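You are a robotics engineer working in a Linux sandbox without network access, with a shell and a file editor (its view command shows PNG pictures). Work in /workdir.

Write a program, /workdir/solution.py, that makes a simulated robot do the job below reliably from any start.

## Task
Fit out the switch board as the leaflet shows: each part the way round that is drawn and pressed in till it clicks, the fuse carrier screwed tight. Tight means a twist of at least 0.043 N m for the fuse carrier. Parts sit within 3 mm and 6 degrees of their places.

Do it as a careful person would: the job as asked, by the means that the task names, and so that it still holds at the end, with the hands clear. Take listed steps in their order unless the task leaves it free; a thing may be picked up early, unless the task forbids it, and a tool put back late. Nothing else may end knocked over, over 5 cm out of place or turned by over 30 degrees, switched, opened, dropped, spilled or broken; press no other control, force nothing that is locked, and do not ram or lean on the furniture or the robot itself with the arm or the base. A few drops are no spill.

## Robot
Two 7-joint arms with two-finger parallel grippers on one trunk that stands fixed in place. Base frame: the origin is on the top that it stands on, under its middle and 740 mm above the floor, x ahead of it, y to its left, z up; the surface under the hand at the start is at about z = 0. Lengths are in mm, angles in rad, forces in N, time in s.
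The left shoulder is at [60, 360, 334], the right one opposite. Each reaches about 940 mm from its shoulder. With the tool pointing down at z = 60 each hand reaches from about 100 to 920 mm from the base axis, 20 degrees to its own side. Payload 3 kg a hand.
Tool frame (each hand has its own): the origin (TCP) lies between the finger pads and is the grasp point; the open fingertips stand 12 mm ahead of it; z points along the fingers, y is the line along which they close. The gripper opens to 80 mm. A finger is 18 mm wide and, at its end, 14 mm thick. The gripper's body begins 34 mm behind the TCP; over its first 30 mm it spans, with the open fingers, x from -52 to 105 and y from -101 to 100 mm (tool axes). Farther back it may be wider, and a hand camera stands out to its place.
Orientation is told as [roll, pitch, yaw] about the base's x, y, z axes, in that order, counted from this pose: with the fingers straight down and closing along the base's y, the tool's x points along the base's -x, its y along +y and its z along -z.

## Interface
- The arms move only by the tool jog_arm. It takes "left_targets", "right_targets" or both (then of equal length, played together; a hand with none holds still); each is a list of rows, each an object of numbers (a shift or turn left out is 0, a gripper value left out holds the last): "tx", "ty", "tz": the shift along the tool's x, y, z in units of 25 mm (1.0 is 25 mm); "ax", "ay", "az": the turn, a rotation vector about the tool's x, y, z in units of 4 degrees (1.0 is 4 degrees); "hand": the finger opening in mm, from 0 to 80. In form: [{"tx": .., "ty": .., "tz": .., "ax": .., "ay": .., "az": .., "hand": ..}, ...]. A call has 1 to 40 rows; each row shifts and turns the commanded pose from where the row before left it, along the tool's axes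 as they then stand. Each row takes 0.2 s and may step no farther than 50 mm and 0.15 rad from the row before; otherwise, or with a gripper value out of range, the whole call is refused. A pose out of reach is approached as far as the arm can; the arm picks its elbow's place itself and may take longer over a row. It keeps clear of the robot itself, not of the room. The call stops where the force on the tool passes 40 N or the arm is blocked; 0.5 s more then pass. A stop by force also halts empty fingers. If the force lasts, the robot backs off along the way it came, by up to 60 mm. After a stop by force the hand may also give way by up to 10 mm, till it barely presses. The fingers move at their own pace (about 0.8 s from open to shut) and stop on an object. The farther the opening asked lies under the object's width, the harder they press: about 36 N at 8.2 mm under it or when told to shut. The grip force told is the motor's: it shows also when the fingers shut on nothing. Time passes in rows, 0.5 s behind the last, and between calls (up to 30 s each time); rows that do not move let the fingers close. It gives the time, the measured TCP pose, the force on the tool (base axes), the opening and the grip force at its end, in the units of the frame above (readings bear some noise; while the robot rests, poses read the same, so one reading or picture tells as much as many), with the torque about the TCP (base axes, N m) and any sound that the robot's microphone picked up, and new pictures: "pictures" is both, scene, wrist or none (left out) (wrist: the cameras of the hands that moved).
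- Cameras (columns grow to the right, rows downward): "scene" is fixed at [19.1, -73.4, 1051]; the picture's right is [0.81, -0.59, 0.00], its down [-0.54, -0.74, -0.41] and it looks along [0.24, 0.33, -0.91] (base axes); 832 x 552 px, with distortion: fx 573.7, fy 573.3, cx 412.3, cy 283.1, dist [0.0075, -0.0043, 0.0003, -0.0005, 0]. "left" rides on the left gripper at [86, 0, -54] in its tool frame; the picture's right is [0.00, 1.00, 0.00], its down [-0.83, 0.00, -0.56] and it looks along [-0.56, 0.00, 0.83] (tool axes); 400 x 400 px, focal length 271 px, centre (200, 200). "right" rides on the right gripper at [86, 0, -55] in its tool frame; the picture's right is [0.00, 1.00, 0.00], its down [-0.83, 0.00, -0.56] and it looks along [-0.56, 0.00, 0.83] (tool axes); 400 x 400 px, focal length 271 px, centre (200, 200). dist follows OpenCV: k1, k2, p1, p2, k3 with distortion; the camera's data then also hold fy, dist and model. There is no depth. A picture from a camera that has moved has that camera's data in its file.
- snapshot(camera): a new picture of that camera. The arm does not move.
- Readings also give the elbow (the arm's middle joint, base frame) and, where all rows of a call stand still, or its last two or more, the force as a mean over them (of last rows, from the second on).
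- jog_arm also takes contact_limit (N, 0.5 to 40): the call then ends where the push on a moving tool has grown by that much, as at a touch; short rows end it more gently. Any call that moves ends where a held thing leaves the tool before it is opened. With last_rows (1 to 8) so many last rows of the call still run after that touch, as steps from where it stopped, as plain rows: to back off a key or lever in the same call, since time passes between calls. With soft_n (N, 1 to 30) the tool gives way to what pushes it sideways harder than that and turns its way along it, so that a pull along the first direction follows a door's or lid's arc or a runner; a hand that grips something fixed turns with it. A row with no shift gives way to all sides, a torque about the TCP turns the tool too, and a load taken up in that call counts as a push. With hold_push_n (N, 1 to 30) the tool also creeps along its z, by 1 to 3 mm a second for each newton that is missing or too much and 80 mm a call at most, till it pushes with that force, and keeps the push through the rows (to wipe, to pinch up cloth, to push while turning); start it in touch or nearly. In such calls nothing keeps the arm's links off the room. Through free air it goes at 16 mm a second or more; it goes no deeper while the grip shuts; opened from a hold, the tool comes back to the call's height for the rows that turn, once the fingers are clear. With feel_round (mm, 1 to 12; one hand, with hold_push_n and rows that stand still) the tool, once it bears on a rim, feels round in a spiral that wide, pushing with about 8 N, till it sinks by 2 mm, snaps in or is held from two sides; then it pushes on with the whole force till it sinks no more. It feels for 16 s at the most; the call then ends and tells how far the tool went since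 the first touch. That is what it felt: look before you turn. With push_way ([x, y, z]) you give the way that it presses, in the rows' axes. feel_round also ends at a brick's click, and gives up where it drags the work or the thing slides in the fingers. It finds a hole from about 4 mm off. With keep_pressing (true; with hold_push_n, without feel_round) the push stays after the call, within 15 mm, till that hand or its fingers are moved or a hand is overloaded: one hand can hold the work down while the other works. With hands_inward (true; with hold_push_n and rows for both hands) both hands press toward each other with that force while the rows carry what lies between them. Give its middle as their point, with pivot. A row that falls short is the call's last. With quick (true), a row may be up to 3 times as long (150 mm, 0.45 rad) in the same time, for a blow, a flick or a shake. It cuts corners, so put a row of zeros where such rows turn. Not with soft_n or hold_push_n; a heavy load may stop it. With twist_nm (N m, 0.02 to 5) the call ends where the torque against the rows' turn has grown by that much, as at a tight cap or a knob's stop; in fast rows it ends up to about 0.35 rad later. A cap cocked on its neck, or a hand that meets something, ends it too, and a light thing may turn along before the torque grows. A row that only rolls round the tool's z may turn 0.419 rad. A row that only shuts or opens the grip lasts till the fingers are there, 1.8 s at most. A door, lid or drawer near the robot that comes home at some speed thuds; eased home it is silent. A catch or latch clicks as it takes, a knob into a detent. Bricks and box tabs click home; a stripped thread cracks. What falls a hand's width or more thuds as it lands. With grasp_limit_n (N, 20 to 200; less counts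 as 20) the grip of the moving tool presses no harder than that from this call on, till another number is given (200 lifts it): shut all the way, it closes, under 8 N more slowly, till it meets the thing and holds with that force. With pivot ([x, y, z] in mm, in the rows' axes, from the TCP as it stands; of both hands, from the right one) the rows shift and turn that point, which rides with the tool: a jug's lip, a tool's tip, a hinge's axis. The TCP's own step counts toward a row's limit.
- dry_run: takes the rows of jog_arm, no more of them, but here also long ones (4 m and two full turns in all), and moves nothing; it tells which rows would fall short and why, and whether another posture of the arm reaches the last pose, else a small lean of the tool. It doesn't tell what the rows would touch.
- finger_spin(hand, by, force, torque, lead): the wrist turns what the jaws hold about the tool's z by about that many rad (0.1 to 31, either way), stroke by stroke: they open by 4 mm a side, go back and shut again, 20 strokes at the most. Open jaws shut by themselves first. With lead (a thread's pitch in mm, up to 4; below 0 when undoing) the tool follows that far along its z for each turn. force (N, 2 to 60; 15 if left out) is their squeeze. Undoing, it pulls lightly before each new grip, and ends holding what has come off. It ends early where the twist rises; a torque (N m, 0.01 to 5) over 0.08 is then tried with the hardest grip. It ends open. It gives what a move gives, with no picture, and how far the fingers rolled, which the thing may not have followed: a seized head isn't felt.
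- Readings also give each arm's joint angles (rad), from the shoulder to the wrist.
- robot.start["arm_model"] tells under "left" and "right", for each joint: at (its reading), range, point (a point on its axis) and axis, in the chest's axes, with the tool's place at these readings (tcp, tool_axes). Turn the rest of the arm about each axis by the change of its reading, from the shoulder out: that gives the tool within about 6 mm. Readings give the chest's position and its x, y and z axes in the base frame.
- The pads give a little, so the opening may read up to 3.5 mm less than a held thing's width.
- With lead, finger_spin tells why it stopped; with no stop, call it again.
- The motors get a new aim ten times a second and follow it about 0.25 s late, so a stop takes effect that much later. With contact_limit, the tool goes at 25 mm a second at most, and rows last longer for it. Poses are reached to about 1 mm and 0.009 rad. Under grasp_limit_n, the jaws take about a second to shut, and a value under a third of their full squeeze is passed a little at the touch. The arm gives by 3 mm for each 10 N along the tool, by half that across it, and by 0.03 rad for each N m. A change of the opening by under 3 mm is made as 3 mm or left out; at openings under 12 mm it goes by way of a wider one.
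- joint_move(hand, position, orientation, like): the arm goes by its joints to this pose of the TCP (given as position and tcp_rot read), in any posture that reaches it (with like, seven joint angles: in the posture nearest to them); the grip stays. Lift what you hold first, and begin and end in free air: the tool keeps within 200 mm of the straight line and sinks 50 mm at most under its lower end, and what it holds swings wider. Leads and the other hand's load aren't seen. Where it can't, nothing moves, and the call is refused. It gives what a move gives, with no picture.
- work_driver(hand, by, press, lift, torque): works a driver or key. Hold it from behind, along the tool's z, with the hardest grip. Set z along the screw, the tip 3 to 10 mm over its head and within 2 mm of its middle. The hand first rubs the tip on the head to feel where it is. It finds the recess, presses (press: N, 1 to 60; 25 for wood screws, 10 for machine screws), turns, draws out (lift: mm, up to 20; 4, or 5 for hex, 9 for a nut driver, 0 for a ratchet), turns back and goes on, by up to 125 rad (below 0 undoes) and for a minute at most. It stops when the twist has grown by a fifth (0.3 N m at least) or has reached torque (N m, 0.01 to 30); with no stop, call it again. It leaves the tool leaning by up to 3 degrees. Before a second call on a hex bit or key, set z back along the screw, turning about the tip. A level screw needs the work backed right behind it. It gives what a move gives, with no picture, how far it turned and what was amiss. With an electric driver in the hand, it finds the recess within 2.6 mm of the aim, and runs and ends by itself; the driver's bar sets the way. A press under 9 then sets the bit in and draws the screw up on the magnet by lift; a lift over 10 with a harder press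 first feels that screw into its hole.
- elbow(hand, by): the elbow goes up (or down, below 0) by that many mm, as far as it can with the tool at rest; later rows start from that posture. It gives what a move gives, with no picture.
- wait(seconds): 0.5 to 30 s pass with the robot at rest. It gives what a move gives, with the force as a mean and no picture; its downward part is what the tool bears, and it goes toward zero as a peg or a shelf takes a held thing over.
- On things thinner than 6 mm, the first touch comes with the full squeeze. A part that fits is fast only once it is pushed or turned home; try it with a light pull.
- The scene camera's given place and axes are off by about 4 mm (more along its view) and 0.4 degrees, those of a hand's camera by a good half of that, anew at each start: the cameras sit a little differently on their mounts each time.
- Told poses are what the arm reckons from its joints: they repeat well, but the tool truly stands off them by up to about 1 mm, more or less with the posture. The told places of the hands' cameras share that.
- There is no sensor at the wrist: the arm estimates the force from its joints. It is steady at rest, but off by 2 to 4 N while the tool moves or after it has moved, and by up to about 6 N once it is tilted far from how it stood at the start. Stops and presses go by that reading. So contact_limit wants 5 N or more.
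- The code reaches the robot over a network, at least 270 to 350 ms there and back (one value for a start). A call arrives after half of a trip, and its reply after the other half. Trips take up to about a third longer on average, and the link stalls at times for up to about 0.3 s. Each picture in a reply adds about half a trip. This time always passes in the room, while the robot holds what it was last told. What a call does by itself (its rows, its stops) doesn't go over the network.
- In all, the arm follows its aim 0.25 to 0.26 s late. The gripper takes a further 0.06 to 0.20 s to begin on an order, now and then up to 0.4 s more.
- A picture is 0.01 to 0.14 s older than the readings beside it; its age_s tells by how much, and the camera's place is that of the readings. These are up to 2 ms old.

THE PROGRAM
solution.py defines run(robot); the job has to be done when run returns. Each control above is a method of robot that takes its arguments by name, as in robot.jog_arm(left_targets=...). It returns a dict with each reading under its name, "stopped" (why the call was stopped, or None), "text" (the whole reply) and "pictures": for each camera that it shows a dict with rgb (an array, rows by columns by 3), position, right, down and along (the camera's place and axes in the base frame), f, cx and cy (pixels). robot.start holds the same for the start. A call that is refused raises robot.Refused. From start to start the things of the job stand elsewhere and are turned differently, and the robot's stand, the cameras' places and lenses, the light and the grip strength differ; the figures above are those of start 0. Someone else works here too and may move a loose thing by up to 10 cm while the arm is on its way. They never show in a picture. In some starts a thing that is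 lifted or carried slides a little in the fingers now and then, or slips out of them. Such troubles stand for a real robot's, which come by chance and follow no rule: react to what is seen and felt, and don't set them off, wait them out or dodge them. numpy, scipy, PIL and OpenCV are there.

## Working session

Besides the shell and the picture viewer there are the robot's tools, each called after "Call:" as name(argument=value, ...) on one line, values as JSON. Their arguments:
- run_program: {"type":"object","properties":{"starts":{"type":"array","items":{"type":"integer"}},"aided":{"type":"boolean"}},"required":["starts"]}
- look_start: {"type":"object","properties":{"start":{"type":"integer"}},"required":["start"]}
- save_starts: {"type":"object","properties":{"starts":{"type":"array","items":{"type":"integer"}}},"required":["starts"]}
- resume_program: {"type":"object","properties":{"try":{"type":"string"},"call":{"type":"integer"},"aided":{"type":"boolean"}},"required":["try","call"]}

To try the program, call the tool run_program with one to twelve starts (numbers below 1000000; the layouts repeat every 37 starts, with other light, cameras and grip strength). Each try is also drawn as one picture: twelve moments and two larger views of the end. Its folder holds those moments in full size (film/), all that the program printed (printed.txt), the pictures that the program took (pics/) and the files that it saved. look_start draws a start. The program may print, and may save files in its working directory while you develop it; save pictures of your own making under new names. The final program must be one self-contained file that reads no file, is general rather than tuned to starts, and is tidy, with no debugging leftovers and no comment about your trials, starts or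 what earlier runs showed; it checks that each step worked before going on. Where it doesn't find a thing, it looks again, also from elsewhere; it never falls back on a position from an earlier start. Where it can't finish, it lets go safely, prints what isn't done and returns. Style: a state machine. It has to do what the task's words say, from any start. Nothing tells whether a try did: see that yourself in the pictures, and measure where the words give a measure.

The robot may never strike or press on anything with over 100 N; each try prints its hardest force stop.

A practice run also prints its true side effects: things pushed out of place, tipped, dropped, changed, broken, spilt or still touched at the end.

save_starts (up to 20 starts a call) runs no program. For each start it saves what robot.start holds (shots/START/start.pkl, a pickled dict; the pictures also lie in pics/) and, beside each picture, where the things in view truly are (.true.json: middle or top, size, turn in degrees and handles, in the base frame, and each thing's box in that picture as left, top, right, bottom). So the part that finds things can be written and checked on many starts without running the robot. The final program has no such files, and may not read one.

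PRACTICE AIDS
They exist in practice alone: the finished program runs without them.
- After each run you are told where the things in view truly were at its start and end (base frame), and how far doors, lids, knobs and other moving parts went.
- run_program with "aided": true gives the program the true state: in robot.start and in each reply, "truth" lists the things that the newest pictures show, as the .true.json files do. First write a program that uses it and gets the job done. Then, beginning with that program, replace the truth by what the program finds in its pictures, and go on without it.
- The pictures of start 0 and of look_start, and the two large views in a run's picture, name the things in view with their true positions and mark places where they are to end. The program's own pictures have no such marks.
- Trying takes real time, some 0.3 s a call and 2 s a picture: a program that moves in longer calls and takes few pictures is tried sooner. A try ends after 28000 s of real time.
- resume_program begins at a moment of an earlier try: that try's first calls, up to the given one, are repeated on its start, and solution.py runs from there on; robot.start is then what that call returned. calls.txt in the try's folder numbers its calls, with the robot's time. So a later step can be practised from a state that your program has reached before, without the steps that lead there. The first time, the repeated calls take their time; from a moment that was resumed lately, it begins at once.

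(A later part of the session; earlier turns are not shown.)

View /tmp/a.png

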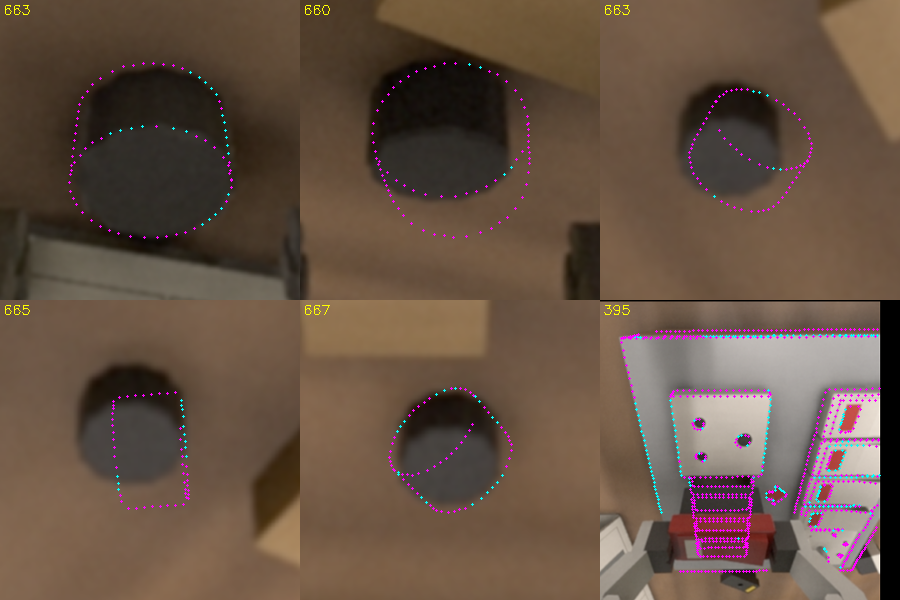

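```bash
cd /workdir && wc -l src/*.py
```

```text
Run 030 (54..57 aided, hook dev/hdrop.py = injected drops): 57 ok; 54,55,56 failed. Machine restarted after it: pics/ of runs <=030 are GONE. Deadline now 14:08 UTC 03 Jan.
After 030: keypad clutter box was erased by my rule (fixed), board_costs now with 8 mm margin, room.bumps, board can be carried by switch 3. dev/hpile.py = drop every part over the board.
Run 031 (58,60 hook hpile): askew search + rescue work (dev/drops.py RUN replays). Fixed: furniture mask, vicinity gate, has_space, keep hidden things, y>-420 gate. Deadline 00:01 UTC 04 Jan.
    76 src/00_head.py
   167 src/10_parts.py
   266 src/20_vision.py
   518 src/25_room.py
   145 src/30_arm.py
   393 src/35_motion.py
   386 src/40_plan.py
   399 src/50_job.py
  2350 total
```

```bash
cd /workdir && cat src/00_head.py src/10_parts.py
```

```text
"""Fits out the modular switch board with two arms, as its leaflet shows.

Lengths are in mm, angles in rad, poses are 4 x 4 matrices in the base frame.
"""
import collections
import copy
import enum
import itertools

import cv2
import numpy as np
from scipy.ndimage import gaussian_filter
from scipy.optimize import linear_sum_assignment
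from scipy.spatial import ConvexHull
from scipy.spatial.transform import Rotation

# ----------------------------------------------------------------------------
# Geometry
# ----------------------------------------------------------------------------

X, Y, Z = np.eye(3)
DEG = np.pi / 180


def shift(x=0.0, y=0.0, z=0.0):
    pose = np.eye(4)
    pose[:3, 3] = x, y, z
    return pose


def turn(axis, angle=1.0):
    pose = np.eye(4)
    pose[:3, :3] = Rotation.from_rotvec(np.multiply(axis, angle)).as_matrix()
    return pose


def frame(x, y, z, origin=(0, 0, 0)):
    pose = np.eye(4)
    pose[:3] = np.column_stack([x, y, z, origin])
    pose[:3, :3] = Rotation.from_matrix(pose[:3, :3]).as_matrix()
    return pose


inv = np.linalg.inv


def apply(pose, points):
    return np.asarray(points, float) @ pose[:3, :3].T + pose[:3, 3]


def norm(vectors):
    return np.linalg.norm(vectors, axis=-1)


def unit(vectors):
    return vectors / np.maximum(norm(vectors), 1e-9)[..., None]


def twist(start, end):
    """Shift and rotation vector from one pose to another, in the first one's axes."""
    step = inv(start) @ end
    return np.r_[step[:3, 3], Rotation.from_matrix(step[:3, :3]).as_rotvec()]


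def moved(pose, step):
    return pose @ shift(*step[:3]) @ turn(step[3:])


def raised(pose, height):
    return shift(z=height) @ pose


def gap(a, b):
    return norm(a[:3, 3] - b[:3, 3])


# ----------------------------------------------------------------------------
# Shapes of the parts. A part's z points out of the board, its y the way of the
# plate's arrow. The origin lies in the face on which the part comes to rest.
# ----------------------------------------------------------------------------

def prism(outline, z0, z1):
    return np.array([(x, y, z) for z in (z0, z1) for x, y in outline], float)


def block(width, length, z0, z1, x=0.0, y=0.0):
    corners = itertools.product((x - width / 2, x + width / 2), (y - length / 2, y + length / 2))
    return prism(list(corners), z0, z1)


def disc(diameter, z0, z1, x=0.0, y=0.0, sides=16):
    angles = np.arange(sides) * 2 * np.pi / sides
    return prism(np.c_[x + diameter / 2 * np.cos(angles), y + diameter / 2 * np.sin(angles)], z0, z1)


class Shape:
    """A union of coloured convex solids, with points sampled along its edges."""

    def __init__(self, solids, spacing=2.0):
        self.solids = solids
        self.colours = np.array([colour for _, colour in solids] + ["table"])
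        self.corners = np.vstack([points for points, _ in solids])
        self.low, self.high = self.corners.min(0), self.corners.max(0)
        self.middle = (self.low + self.high) / 2
        hulls = [ConvexHull(points) for points, _ in solids]
        large = [(solid, hull.volume) for solid, hull in zip(solids, hulls) if hull.volume > 2500]
        self.bulk = np.array([point for (points, _), _ in large for point in points])
        self.telltales = {paint: 0.12 * volume ** (2 / 3) for (_, paint), volume in large}
        planes = [np.unique(hull.equations.round(5) + 0.0, axis=0) for hull in hulls]
        self.first = np.cumsum([0] + [len(p) for p in planes[:-1]])
        self.planes = np.vstack(planes)
        self.owner = np.repeat(np.arange(len(solids)), [len(p) for p in planes])
        self.edges = self.sample_edges(hulls, spacing)

    def sample_edges(self, hulls, spacing):
        """Rows of point, tangent and the two faces' normals; seams are left out."""
        rows, covered = [], 0.5
        for hull in hulls:
            for i, j in np.ndindex(hull.neighbors.shape):
                n1, n2 = hull.equations[[i, hull.neighbors[i, j]], :3]
                a, b = hull.points[np.delete(hull.simplices[i], j)]
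                if i < hull.neighbors[i, j] and n1 @ n2 < 0.9999 and norm(b - a) > 0.3:
                    count, covered = divmod(covered + norm(b - a) / spacing, 1)
                    rows += [np.r_[a + (b - a) * (k + 0.5) / count, unit(b - a), n1, n2] for k in range(int(count))]
        rows = np.array(rows).reshape(-1, 4, 3)
        point, _, n1, n2 = rows.transpose(1, 0, 2)
        own = self.colour_at(point - 0.02 * (n1 + n2))
        beside = [self.colour_at(point + 0.02 * way) for way in (n1 - n2, n2 - n1)]
        return rows[(beside[0] != own) & (beside[1] != own)]

    def colour_at(self, points):
        depth = np.maximum.reduceat(points @ self.planes[:, :3].T + self.planes[:, 3], self.first, axis=1)
        return self.colours[np.where(depth.min(1) < 0, depth.argmin(1), -1)]

    def cast(self, eye, rays):
        """How many ray lengths from the eye each ray meets the shape, and the colour and normal there."""
        rate = rays @ self.planes[:, :3].T
        rate[abs(rate) < 1e-9] = 1e-9
        reach = -(self.planes[:, :3] @ eye + self.planes[:, 3]) / rate
        entries = np.where(rate < 0, reach, 0)
        enter = np.maximum.reduceat(entries, self.first, axis=1)
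        leave = np.minimum.reduceat(np.where(rate > 0, reach, np.inf), self.first, axis=1)
        enter[enter >= leave] = np.inf
        nearest, solid = enter.min(1), enter.argmin(1)
        face = np.where(self.owner == solid[:, None], entries, -1).argmax(1)
        return nearest, self.colours[np.where(np.isfinite(nearest), solid, -1)], self.planes[face, :3]


PITCH, ROW, SLOT = 23.4, 37.0, 40.4
FLANGE, FLANGE_LENGTH = 10.0, 46.0
BODY, BODY_LENGTH = 22.0, 40.0
PLATE_SIZE, PLATE_THICK, RIM = (184.0, 160.0), 8.0, 8.0
BOX_HEIGHT, WALL = 50.0, 12.0
DECK = BOX_HEIGHT + PLATE_THICK
PRINT = 0.1


def module(units, colour, *details):
    width = units * PITCH - 3.4
    body = np.vstack([block(width, BODY_LENGTH, 3 - BODY, 0.4), block(width - 4, BODY_LENGTH - 4, -BODY, 3 - BODY)])
    return Shape([(body, "dark"), (block(units * PITCH - 0.9, FLANGE_LENGTH - 0.6, 0.4, FLANGE), colour), *details])


def switch(colour, mark):
    wedge = np.vstack([block(18, 20, FLANGE, FLANGE + 1, y=10), [(-9, 20, FLANGE + 4), (9, 20, FLANGE + 4)]])
    return module(1, colour, (wedge, colour), (block(18, 20, FLANGE, FLANGE + 1, y=-10), colour),
                  (block(13, 7, FLANGE + 1, FLANGE + 1 + PRINT, y=-13), mark))


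def dot(diameter, x, y):
    return disc(diameter, FLANGE, FLANGE + PRINT, x, y, sides=12), "dark"


def label(width, length, y, colour):
    return block(width, length, FLANGE, FLANGE + PRINT, y=y), colour


def walls(width, length, thick, z0, z1):
    return ([block(width, thick, z0, z1, y=s * (length - thick) / 2) for s in (-1, 1)]
            + [block(thick, length - 2 * thick, z0, z1, x=s * (width - thick) / 2) for s in (-1, 1)])


def back_box():
    lower, upper = walls(*PLATE_SIZE, WALL, 6, BOX_HEIGHT - 3), walls(*PLATE_SIZE, WALL - 2, 6, BOX_HEIGHT)
    solids = [block(*PLATE_SIZE, 0, 6)] + [np.vstack(pair) for pair in zip(lower, upper)]
    return Shape([(solid, "wood") for solid in solids], spacing=5.0)


def grid_plate():
    width, length = PLATE_SIZE
    slot, rib, z0 = SLOT, 3.0, -PLATE_THICK
    side = width / 2 - 3 * PITCH + rib / 2
    border = length / 2 - ROW - slot / 2
    bars = [block(width, 2 * ROW - slot, z0, 0)]
    for s in (-1, 1):
        bars.append(block(width, border, z0, 0, y=s * (length - border) / 2))
        bars += [block(side, slot, z0, 0, x=e * (width - side) / 2, y=s * ROW) for e in (-1, 1)]
        bars += [block(rib, slot, z0, 0, x=s * k * PITCH, y=s * ROW) for k in (-2, -1, 0, 1)]
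    arrow = [prism([(-9, -2), (9, -2), (0, 7)], 0, PRINT), block(6.4, 5, 0, PRINT, y=-4.5)]
    rim = walls(width - 2 * WALL - 1, length - 2 * WALL - 1, 4, z0 - RIM, z0)
    return Shape([(bar, "grey") for bar in rim + bars] + [(part, "red") for part in arrow], spacing=4.0)


SHAPES = {
    "back box": back_box(),
    "grid plate": grid_plate(),
    "white switch": switch("white", "red"),
    "red switch": switch("red", "white"),
    "pilot lamp": module(1, "white", (block(13, 28, FLANGE, FLANGE + 2), "green")),
    "fuse holder": module(1, "dark", dot(6, 0, 0), label(14, 5, -17, "yellow")),
    "charging port": module(1, "blue", label(13, 4, 8, "dark"), label(13, 4, -8, "dark")),
    "socket": module(2, "white", dot(7.5, 0, 11), dot(5.5, -9.5, -11), dot(5.5, 9.5, -11)),
    "fan regulator": module(2, "white", (np.vstack([disc(6, FLANGE, FLANGE + 8), [(0, 0, FLANGE + 11)]]), "steel"),
                            *[dot(1.6 + 0.66 * k, 18 * np.cos((215 - 50 * k) * DEG), 18 * np.sin((215 - 50 * k) * DEG))
                              for k in range(6)]),
    "fuse carrier": Shape([(disc(5, -20, -15), "steel"), (disc(5, -5, 0), "steel"), (disc(15.8, 0, 15), "orange")]),
    "knob": Shape([(disc(27.6, 0, 16), "dark")]),
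    "fuse stand": Shape([(block(40, 40, 0, 24), "tan"), (disc(6, 24, 24 + PRINT), "dark")]),
}


OPEN, FINGERTIP = 80.0, 12.0


def finger_solids(opening):
    """The pads, tips and flaring shanks of both fingers, in the tool frame."""
    tip = block(19, 15, -11, FINGERTIP, y=opening / 2 + 7)
    shank = np.vstack([block(19, 6, -11, -10, y=opening / 2 + 12), block(23, 26, -34, -25, y=opening / 2 + 14)])
    return [points * (1, side, 1) for points in (tip, shank) for side in (-1, 1)]


def finger_pads():
    """The dark pads of the open fingers, without the edges of their grooved faces."""
    pads = Shape([(block(17.4, 9.5, -5.3, 9.7, y=side * (OPEN + 9.5) / 2), "dark") for side in (-1, 1)]
                 + [(block(17, 1, -6, -5.3, y=side * (OPEN / 2 + 8.6)), "white") for side in (-1, 1)], spacing=0.7)
    _, y, z = pads.edges[:, 0].T
    pads.edges = pads.edges[(abs(y) > OPEN / 2 + 3) & (z > -5.4) & ((z > -5.2) | (abs(y) < OPEN / 2 + 8.3))]
    return pads


PADS = finger_pads()
```

```bash
cd /workdir && cat src/20_vision.py
```

```text
# ----------------------------------------------------------------------------
# Pictures
# ----------------------------------------------------------------------------

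# The tints that each paint passes through: lit, shaded, then in gloss or bounced light.
# A tint is three logarithms relative to the bench: brightness, red to green, blue to green.
PAINTS = {
    "table": ((0.2, 0.01, -0.01), (-0.55, 0.03, -0.03), (-0.3, -0.07, 0.07), (0.1, -0.06, 0.06)),
    "wood": ((-0.08, 0.06, 0.0), (-1.05, 0.23, -0.3), (-1.6, 0.1, 0.0), (-2.3, 0.0, 0.14)),
    "tan": ((0.4, -0.01, -0.17), (-0.65, 0.09, -0.3)),
    "dark": ((-0.3, -0.23, 0.23), (-1.4, -0.11, 0.09), (-1.9, 0.0, 0.0), (-1.15, 0.02, -0.03)),
    "grey": ((0.5, -0.25, 0.25), (-0.6, -0.2, 0.18)),
    "steel": ((0.6, -0.2, 0.18), (-0.1, -0.19, 0.15)),
    "white": ((0.95, -0.22, 0.2), (-0.1, -0.16, 0.13), (0.3, -0.22, 0.2)),
    "red": ((0.1, 0.8, 0.17), (-0.75, 0.95, -0.05)),
    "blue": ((0.15, -0.6, 0.75), (-0.85, -0.45, 0.68)),
    "green": ((-0.2, -0.85, -0.35), (-0.95, -0.72, -0.55), (-0.85, -0.65, -0.22), (0.1, -0.45, 0.05)),
    "orange": ((0.3, 0.39, -0.55), (-0.6, 0.47, -0.8), (-1.05, 0.5, -0.86), (-0.1, 0.38, -0.45)),
    "yellow": ((0.4, -0.07, -0.65), (-0.7, 0.0, -0.58)),
}


def tints(rgb):
    logs = np.log(rgb + 6.0)
    return np.stack([np.log(rgb.mean(-1) + 6.0), logs[..., 0] - logs[..., 1], logs[..., 2] - logs[..., 1]], -1)


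def likeness(tint, paint):
    """How well tints match a paint in any light, from 0 to 1."""
    stops = np.float32(PAINTS[paint])
    vivid = norm(stops[:2, 1:].mean(0) - (-0.2, 0.18))
    spread = np.float32([0.17, *[0.05 + 0.16 * max(vivid - 0.3, 0)] * 2])
    squares = np.inf
    for start, end in zip(stops, stops[1:]):
        offset, span = (tint - start) / spread, (end - start) / spread
        offset -= np.clip(offset @ span / (span @ span), 0, 1)[..., None] * span
        squares = np.minimum(squares, (offset ** 2).sum(-1))
    return (1 + squares / 6) ** -2.5


def sample(image, pixels):
    """An image's values at an array of (column, row) places; 0 outside."""
    return cv2.remap(image, np.float32(pixels), None, cv2.INTER_LINEAR)


def fill_hull(image, pixels, value):
    cv2.fillConvexPoly(image, cv2.convexHull(np.int32(np.clip(pixels, -2000, 2000) * 16)), value, shift=4)


class View:
    """One picture of a hand's camera."""

    def __init__(self, hand, picture):
        self.hand, self.tool, self.opening = hand, hand.pose, hand.opening
        self.told = frame(picture["right"], picture["down"], picture["along"], picture["position"])
        self.focal, self.centre = picture["f"], np.array([picture["cx"], picture["cy"]]) - 0.5
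        self.image = cv2.GaussianBlur(np.float32(picture["rgb"]), (0, 0), 0.7)
        self.clear = np.ones(self.image.shape[:2], np.float32)
        self.depth = self.explained = self.open = None

    @property
    def camera(self):
        return self.told @ self.hand.mount

    @property
    def eye(self):
        return self.camera[:3, 3]

    def project(self, points):
        local = apply(inv(self.camera), points)
        return local[..., :2] / np.maximum(local[..., 2:], 1.0) * self.focal + self.centre

    def behind(self, *solids):
        """This picture without what convex solids hide."""
        mask, view = np.ones_like(self.clear), copy.copy(self)
        for points in solids:
            fill_hull(mask, self.project(points), 0)
        view.clear = self.clear * cv2.erode(mask, np.ones((5, 5)))
        return view

    def behind_fingers(self):
        return self.behind(*[apply(self.tool, points) for points in finger_solids(self.opening)])

    def against(self, things, furniture):
        """This picture with the depth of what each pixel should show, how well it does, and where no furniture is."""
        view, size = copy.copy(self), self.clear.shape
        pixels = np.indices(size).reshape(2, -1)[::-1].T
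        rays = unit(np.c_[(pixels - self.centre) / self.focal, np.ones(len(pixels))]) @ self.camera[:3, :3].T
        depth, paints = self.eye[2] / np.maximum(-rays[:, 2], 0.01), np.full(len(rays), "table", "U8")
        for thing in things:
            met = np.flatnonzero(thing.obstacle().hides(self.eye + rays * depth[:, None], self.eye))
            for some in np.array_split(met, len(met) // 3000 + 1):
                reach, paint, _ = thing.shape.cast(apply(inv(thing.pose), self.eye), rays[some] @ thing.pose[:3, :3])
                nearer = reach < depth[some]
                depth[some[nearer]], paints[some[nearer]] = reach[nearer], paint[nearer]
        tint, paints = self.tints(), paints.reshape(size)
        covered = np.any([box.hides(self.eye + rays * depth[:, None], self.eye) for box in furniture], 0)
        view.depth = np.float32(depth.reshape(size))
        view.open = self.clear * ~covered.reshape(size)
        view.explained = np.max([likeness(tint, paint) * cv2.dilate(np.uint8(paints == paint), np.ones((3, 3)))
                                 for paint in PAINTS], 0)
        return view

    def tints(self):
        return tints(self.image) - np.float32(self.hand.bench)

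    def shows(self, points):
        return sample(self.clear, self.project(points)[None])[0] > 0.99

    def tints_at(self, points):
        """Tints relative to the bench at a grid of points, and which of them are in sight."""
        pixels = self.project(points)
        return tints(sample(self.image, pixels)) - np.float32(self.hand.bench), sample(self.clear, pixels) > 0.99

    def shows_bench(self, place):
        tint, _ = self.tints_at(place + np.array([[X, -X, Y, -Y]]) * 3)
        return likeness(tint, "table").min() > 0.4

    def shade(self, paints, upward):
        """The colours that faces of these paints should have, by how far they face upward."""
        lit, shaded = np.array([PAINTS[paint][:2] for paint in paints]).reshape(-1, 2, 3).transpose(1, 0, 2)
        tint = shaded + (lit - shaded) * np.clip(upward, 0, 1)[:, None] + self.hand.bench
        ratios = np.exp(tint[:, [1, 1, 2]] * (1, 0, 1))
        return ratios / ratios.mean(1, keepdims=True) * np.exp(tint[:, :1])


def bench_tint(views):
    """The tint of the bench before the robot, as one camera sees it."""
    points = np.stack(np.broadcast_arrays(np.arange(140, 430, 4.0)[:, None], np.arange(-330, 360, 4.0), 0.0), -1)
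    pixels = [view.project(points) for view in views]
    tint = np.vstack([tints(sample(view.image, at))[sample(view.clear, at) > 0.99] for view, at in zip(views, pixels)])
    warmth = tint[:, 1] - tint[:, 2]
    return np.median(tint[abs(warmth - np.percentile(warmth, 60)) < 0.13], 0)


def calibrate(hand, views):
    """Learns how a hand's camera sees the bench, and from the finger pads how it sits on its mount."""
    hand.bench, hand.mount = bench_tint(views), np.eye(4)
    view = copy.copy(views[0])
    view.image, view.clear = np.median([each.image for each in views], 0), np.ones_like(view.clear)
    starts = [view.tool @ shift(x, y) for x in (-5, 0, 5) for y in (-3, 3)]
    pose, _ = best_fit(PADS, starts, [view], (8, 8, 8, 1e-4, 1e-4, 1e-4), view.tool, (14, 9, 5, 3, 2, 2), "white")
    pose, support = fit(PADS, pose, [view], (3, 3, 3, 0.003, 0.003, 0.003), view.tool, (2, 2), "white")
    if support > 0.45:
        hand.mount = inv(view.told) @ view.tool @ inv(pose) @ view.told


def find_edges(shape, pose, view, reach, backdrop):
    """For each edge point in sight: where it is, how far off it shows (px), how clearly, and px per mm of shift."""
    eye = apply(inv(pose), view.eye)
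    point, tangent, n1, n2 = shape.edges.transpose(1, 0, 2)
    rays = point - eye
    across = unit(np.cross(rays, tangent))
    sharp = ((n1 * n2).sum(1) < 0.8) | ((rays * n1).sum(1) * (rays * n2).sum(1) < 0)
    chosen = sharp & view.shows(apply(pose, point)) & (abs((unit(rays) * tangent).sum(1)) < 0.95)
    chosen[chosen] = shape.cast(eye, rays[chosen])[0] > 1 - 0.15 / norm(rays[chosen])
    point, across, rays = point[chosen], across[chosen], rays[chosen]
    if not len(point):
        return np.zeros((0, 3)), np.zeros(0), np.zeros(0), np.zeros((0, 3))
    colours, outline = [], False
    for side in (-0.3, 0.3):
        depth, paints, normals = shape.cast(eye, rays + side * across)
        missed = np.isinf(depth)
        colours.append(view.shade(np.where(missed, backdrop or "table", paints),
                                  np.where(missed, 0.75, normals @ pose[2, :3])))
        outline = outline | missed
    step = colours[1] - colours[0]
    hue = colours[1] / colours[1].mean(1, keepdims=True) - colours[0] / colours[0].mean(1, keepdims=True)
    step = np.where((outline & (norm(hue) > 0.55))[:, None], 50 * hue, step)
    unsure = (outline & (backdrop is None)) | (norm(step) < 15)
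    useful = outline | ~unsure
    places = apply(pose, point)
    pixels = view.project(places)
    rates = np.stack([view.project(places + 0.01 * axis) - pixels for axis in (X, Y, Z)], 1) / 0.01
    along = unit(np.einsum("ni,nij->nj", tangent[chosen] @ pose[:3, :3].T, rates))
    normal = along[:, ::-1] * (-1, 1)
    normal *= np.sign(np.einsum("ni,nij,nj->n", across @ pose[:3, :3].T, rates, normal))[:, None]
    offsets = np.arange(-reach - 1, reach + 1.01, 0.5)
    line = pixels[:, None] + normal[:, None] * offsets[:, None]
    profile = sum(sample(view.image, line + k * along[:, None]) for k in (-1, 0, 1)) / 3
    slope = profile[:, 2:] - profile[:, :-2]
    slope = np.where(unsure[:, None], norm(slope), (slope * unit(step)[:, None]).sum(-1))
    before, middle, after, offsets = slope[:, :-2], slope[:, 1:-1], slope[:, 2:], offsets[2:-2]
    peaks = np.where((middle >= before) & (middle > after), np.maximum(middle, 0), 0)
    best = np.arange(len(peaks)), (peaks * np.exp(-(offsets / reach) ** 2)).argmax(1)
    fine = 0.25 * (before - after)[best] / np.minimum((before - 2 * middle + after)[best], -1e-6)
    useful &= sample(view.clear, line).min(1) > 0.99
    found = (places, offsets[best[1]] + np.clip(fine, -0.25, 0.25), np.minimum(peaks[best] / 12, 1) ** 2,
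             np.einsum("nij,nj->ni", rates, normal))
    return tuple(values[useful] for values in found)


def edges_in_sight(shape, pose, views):
    return sum(len(find_edges(shape, pose, view, 1.5, "table")[0]) for view in views)


def fit(shape, guess, views, slack, axes=np.eye(4), reaches=(6, 4, 3, 2, 2, 1.5, 1.5), backdrop="table"):
    """The pose near a guess whose edges match the pictures, and the share of edges that do.

    slack tells how far the guess may be off along and about the given axes.
    """
    pivot = axes.copy()
    pivot[:3, 3] = apply(guess, shape.middle)
    stiffness, change, pose, support = 1 / np.square(slack), np.zeros(6), guess, 0.0
    for reach in reaches:
        found = [find_edges(shape, pose, view, reach, backdrop) for view in views]
        places, offsets, clearness, rates = (np.concatenate(column) for column in zip(*found))
        if len(places) < 8:
            return guess, 0.0
        rates = rates @ pivot[:3, :3]
        jacobian = np.c_[rates, np.cross(apply(inv(pivot), places) - change[:3], rates)]
        step = np.zeros(6)
        for scale in (reach / 2, reach / 3, reach / 4):
            weighted = jacobian.T * clearness / (1 + ((offsets - jacobian @ step) / scale) ** 2)
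            step = np.linalg.solve(weighted @ jacobian + np.diag(stiffness), weighted @ offsets - stiffness * change)
        change += step
        pose = moved(pivot, change) @ inv(pivot) @ guess
        support = np.mean((abs(offsets - jacobian @ step) < 0.8) & (clearness > 0.1))
    return pose, support


def best_fit(shape, guesses, *arguments, **options):
    return max((fit(shape, guess, *arguments, **options) for guess in guesses), key=lambda result: result[1])


def rate_guesses(guesses, views, cell, surround, offsets=np.zeros((1, 3)), radius=40.0):
    """How well painted (shape, pose) guesses, shifted by each offset, match the pictures.

    Gives the matching area in mm^2 (less what contradicts), and the area of each guess.
    surround tells how much it counts that the backdrop shows round a guess.
    """
    middle = np.mean([apply(pose, shape.middle) for shape, pose in guesses], 0)
    paints = ["table", *sorted({paint for shape, _ in guesses for _, paint in shape.solids})]
    half = int(radius / cell)
    wide = half + int(norm(offsets).max() / cell) + 1
    scores, areas = np.zeros((len(guesses), len(offsets))), np.zeros(len(guesses))
    for view in views:
        ahead = unit(middle - view.eye)
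        right = unit(np.cross(view.camera[:3, 1], ahead))
        sight, distance = frame(right, np.cross(ahead, right), ahead, view.eye), norm(middle - view.eye)
        steps = np.arange(-wide, wide + 1) * cell
        patch = apply(sight, np.stack(np.broadcast_arrays(steps, steps[:, None], distance), -1))
        tint, seen = view.tints_at(patch)
        likes = np.array([likeness(tint, paint) for paint in paints])
        if view.explained is not None:
            likes[0] = sample(view.explained, view.project(patch))
            seen &= sample(view.depth, view.project(patch)) > distance - 10
        likes /= np.maximum(likes.max(0), 0.25)
        gains = likes - likes[0] - (1 - np.maximum(likes, likes[0])) / 2
        gains[0] = surround * (likes[0] - 1)
        windows = np.lib.stride_tricks.sliding_window_view(np.float32(gains * seen), (2 * half + 1,) * 2, (1, 2))
        column, row = np.round(offsets @ sight[:3, :2] / cell).astype(int).T + wide - half
        labels = np.zeros((len(guesses), 2 * half + 1, 2 * half + 1), np.uint8)
        for label, (shape, pose) in zip(labels, guesses):
            placing = inv(sight) @ pose
            height = inv(placing)[2, 3]
            for points, paint in sorted(shape.solids, key=lambda solid: -abs(solid[0][:, 2].mean() - height)):
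                local = apply(placing, points)
                fill_hull(label, local[:, :2] / local[:, 2:] * distance / cell + half, paints.index(paint) + 1)
            label[(cv2.dilate(label, np.ones((2 * round(3 / cell) + 1,) * 2)) > 0) & (label == 0)] = 1
        for k, window in enumerate(windows):
            scores += np.float32(labels == k + 1).reshape(len(labels), -1) @ window[row, column].reshape(len(row), -1).T
        areas += (labels > 1).sum((1, 2))
    return scores * cell ** 2 / len(views), areas * cell ** 2 / len(views)
```

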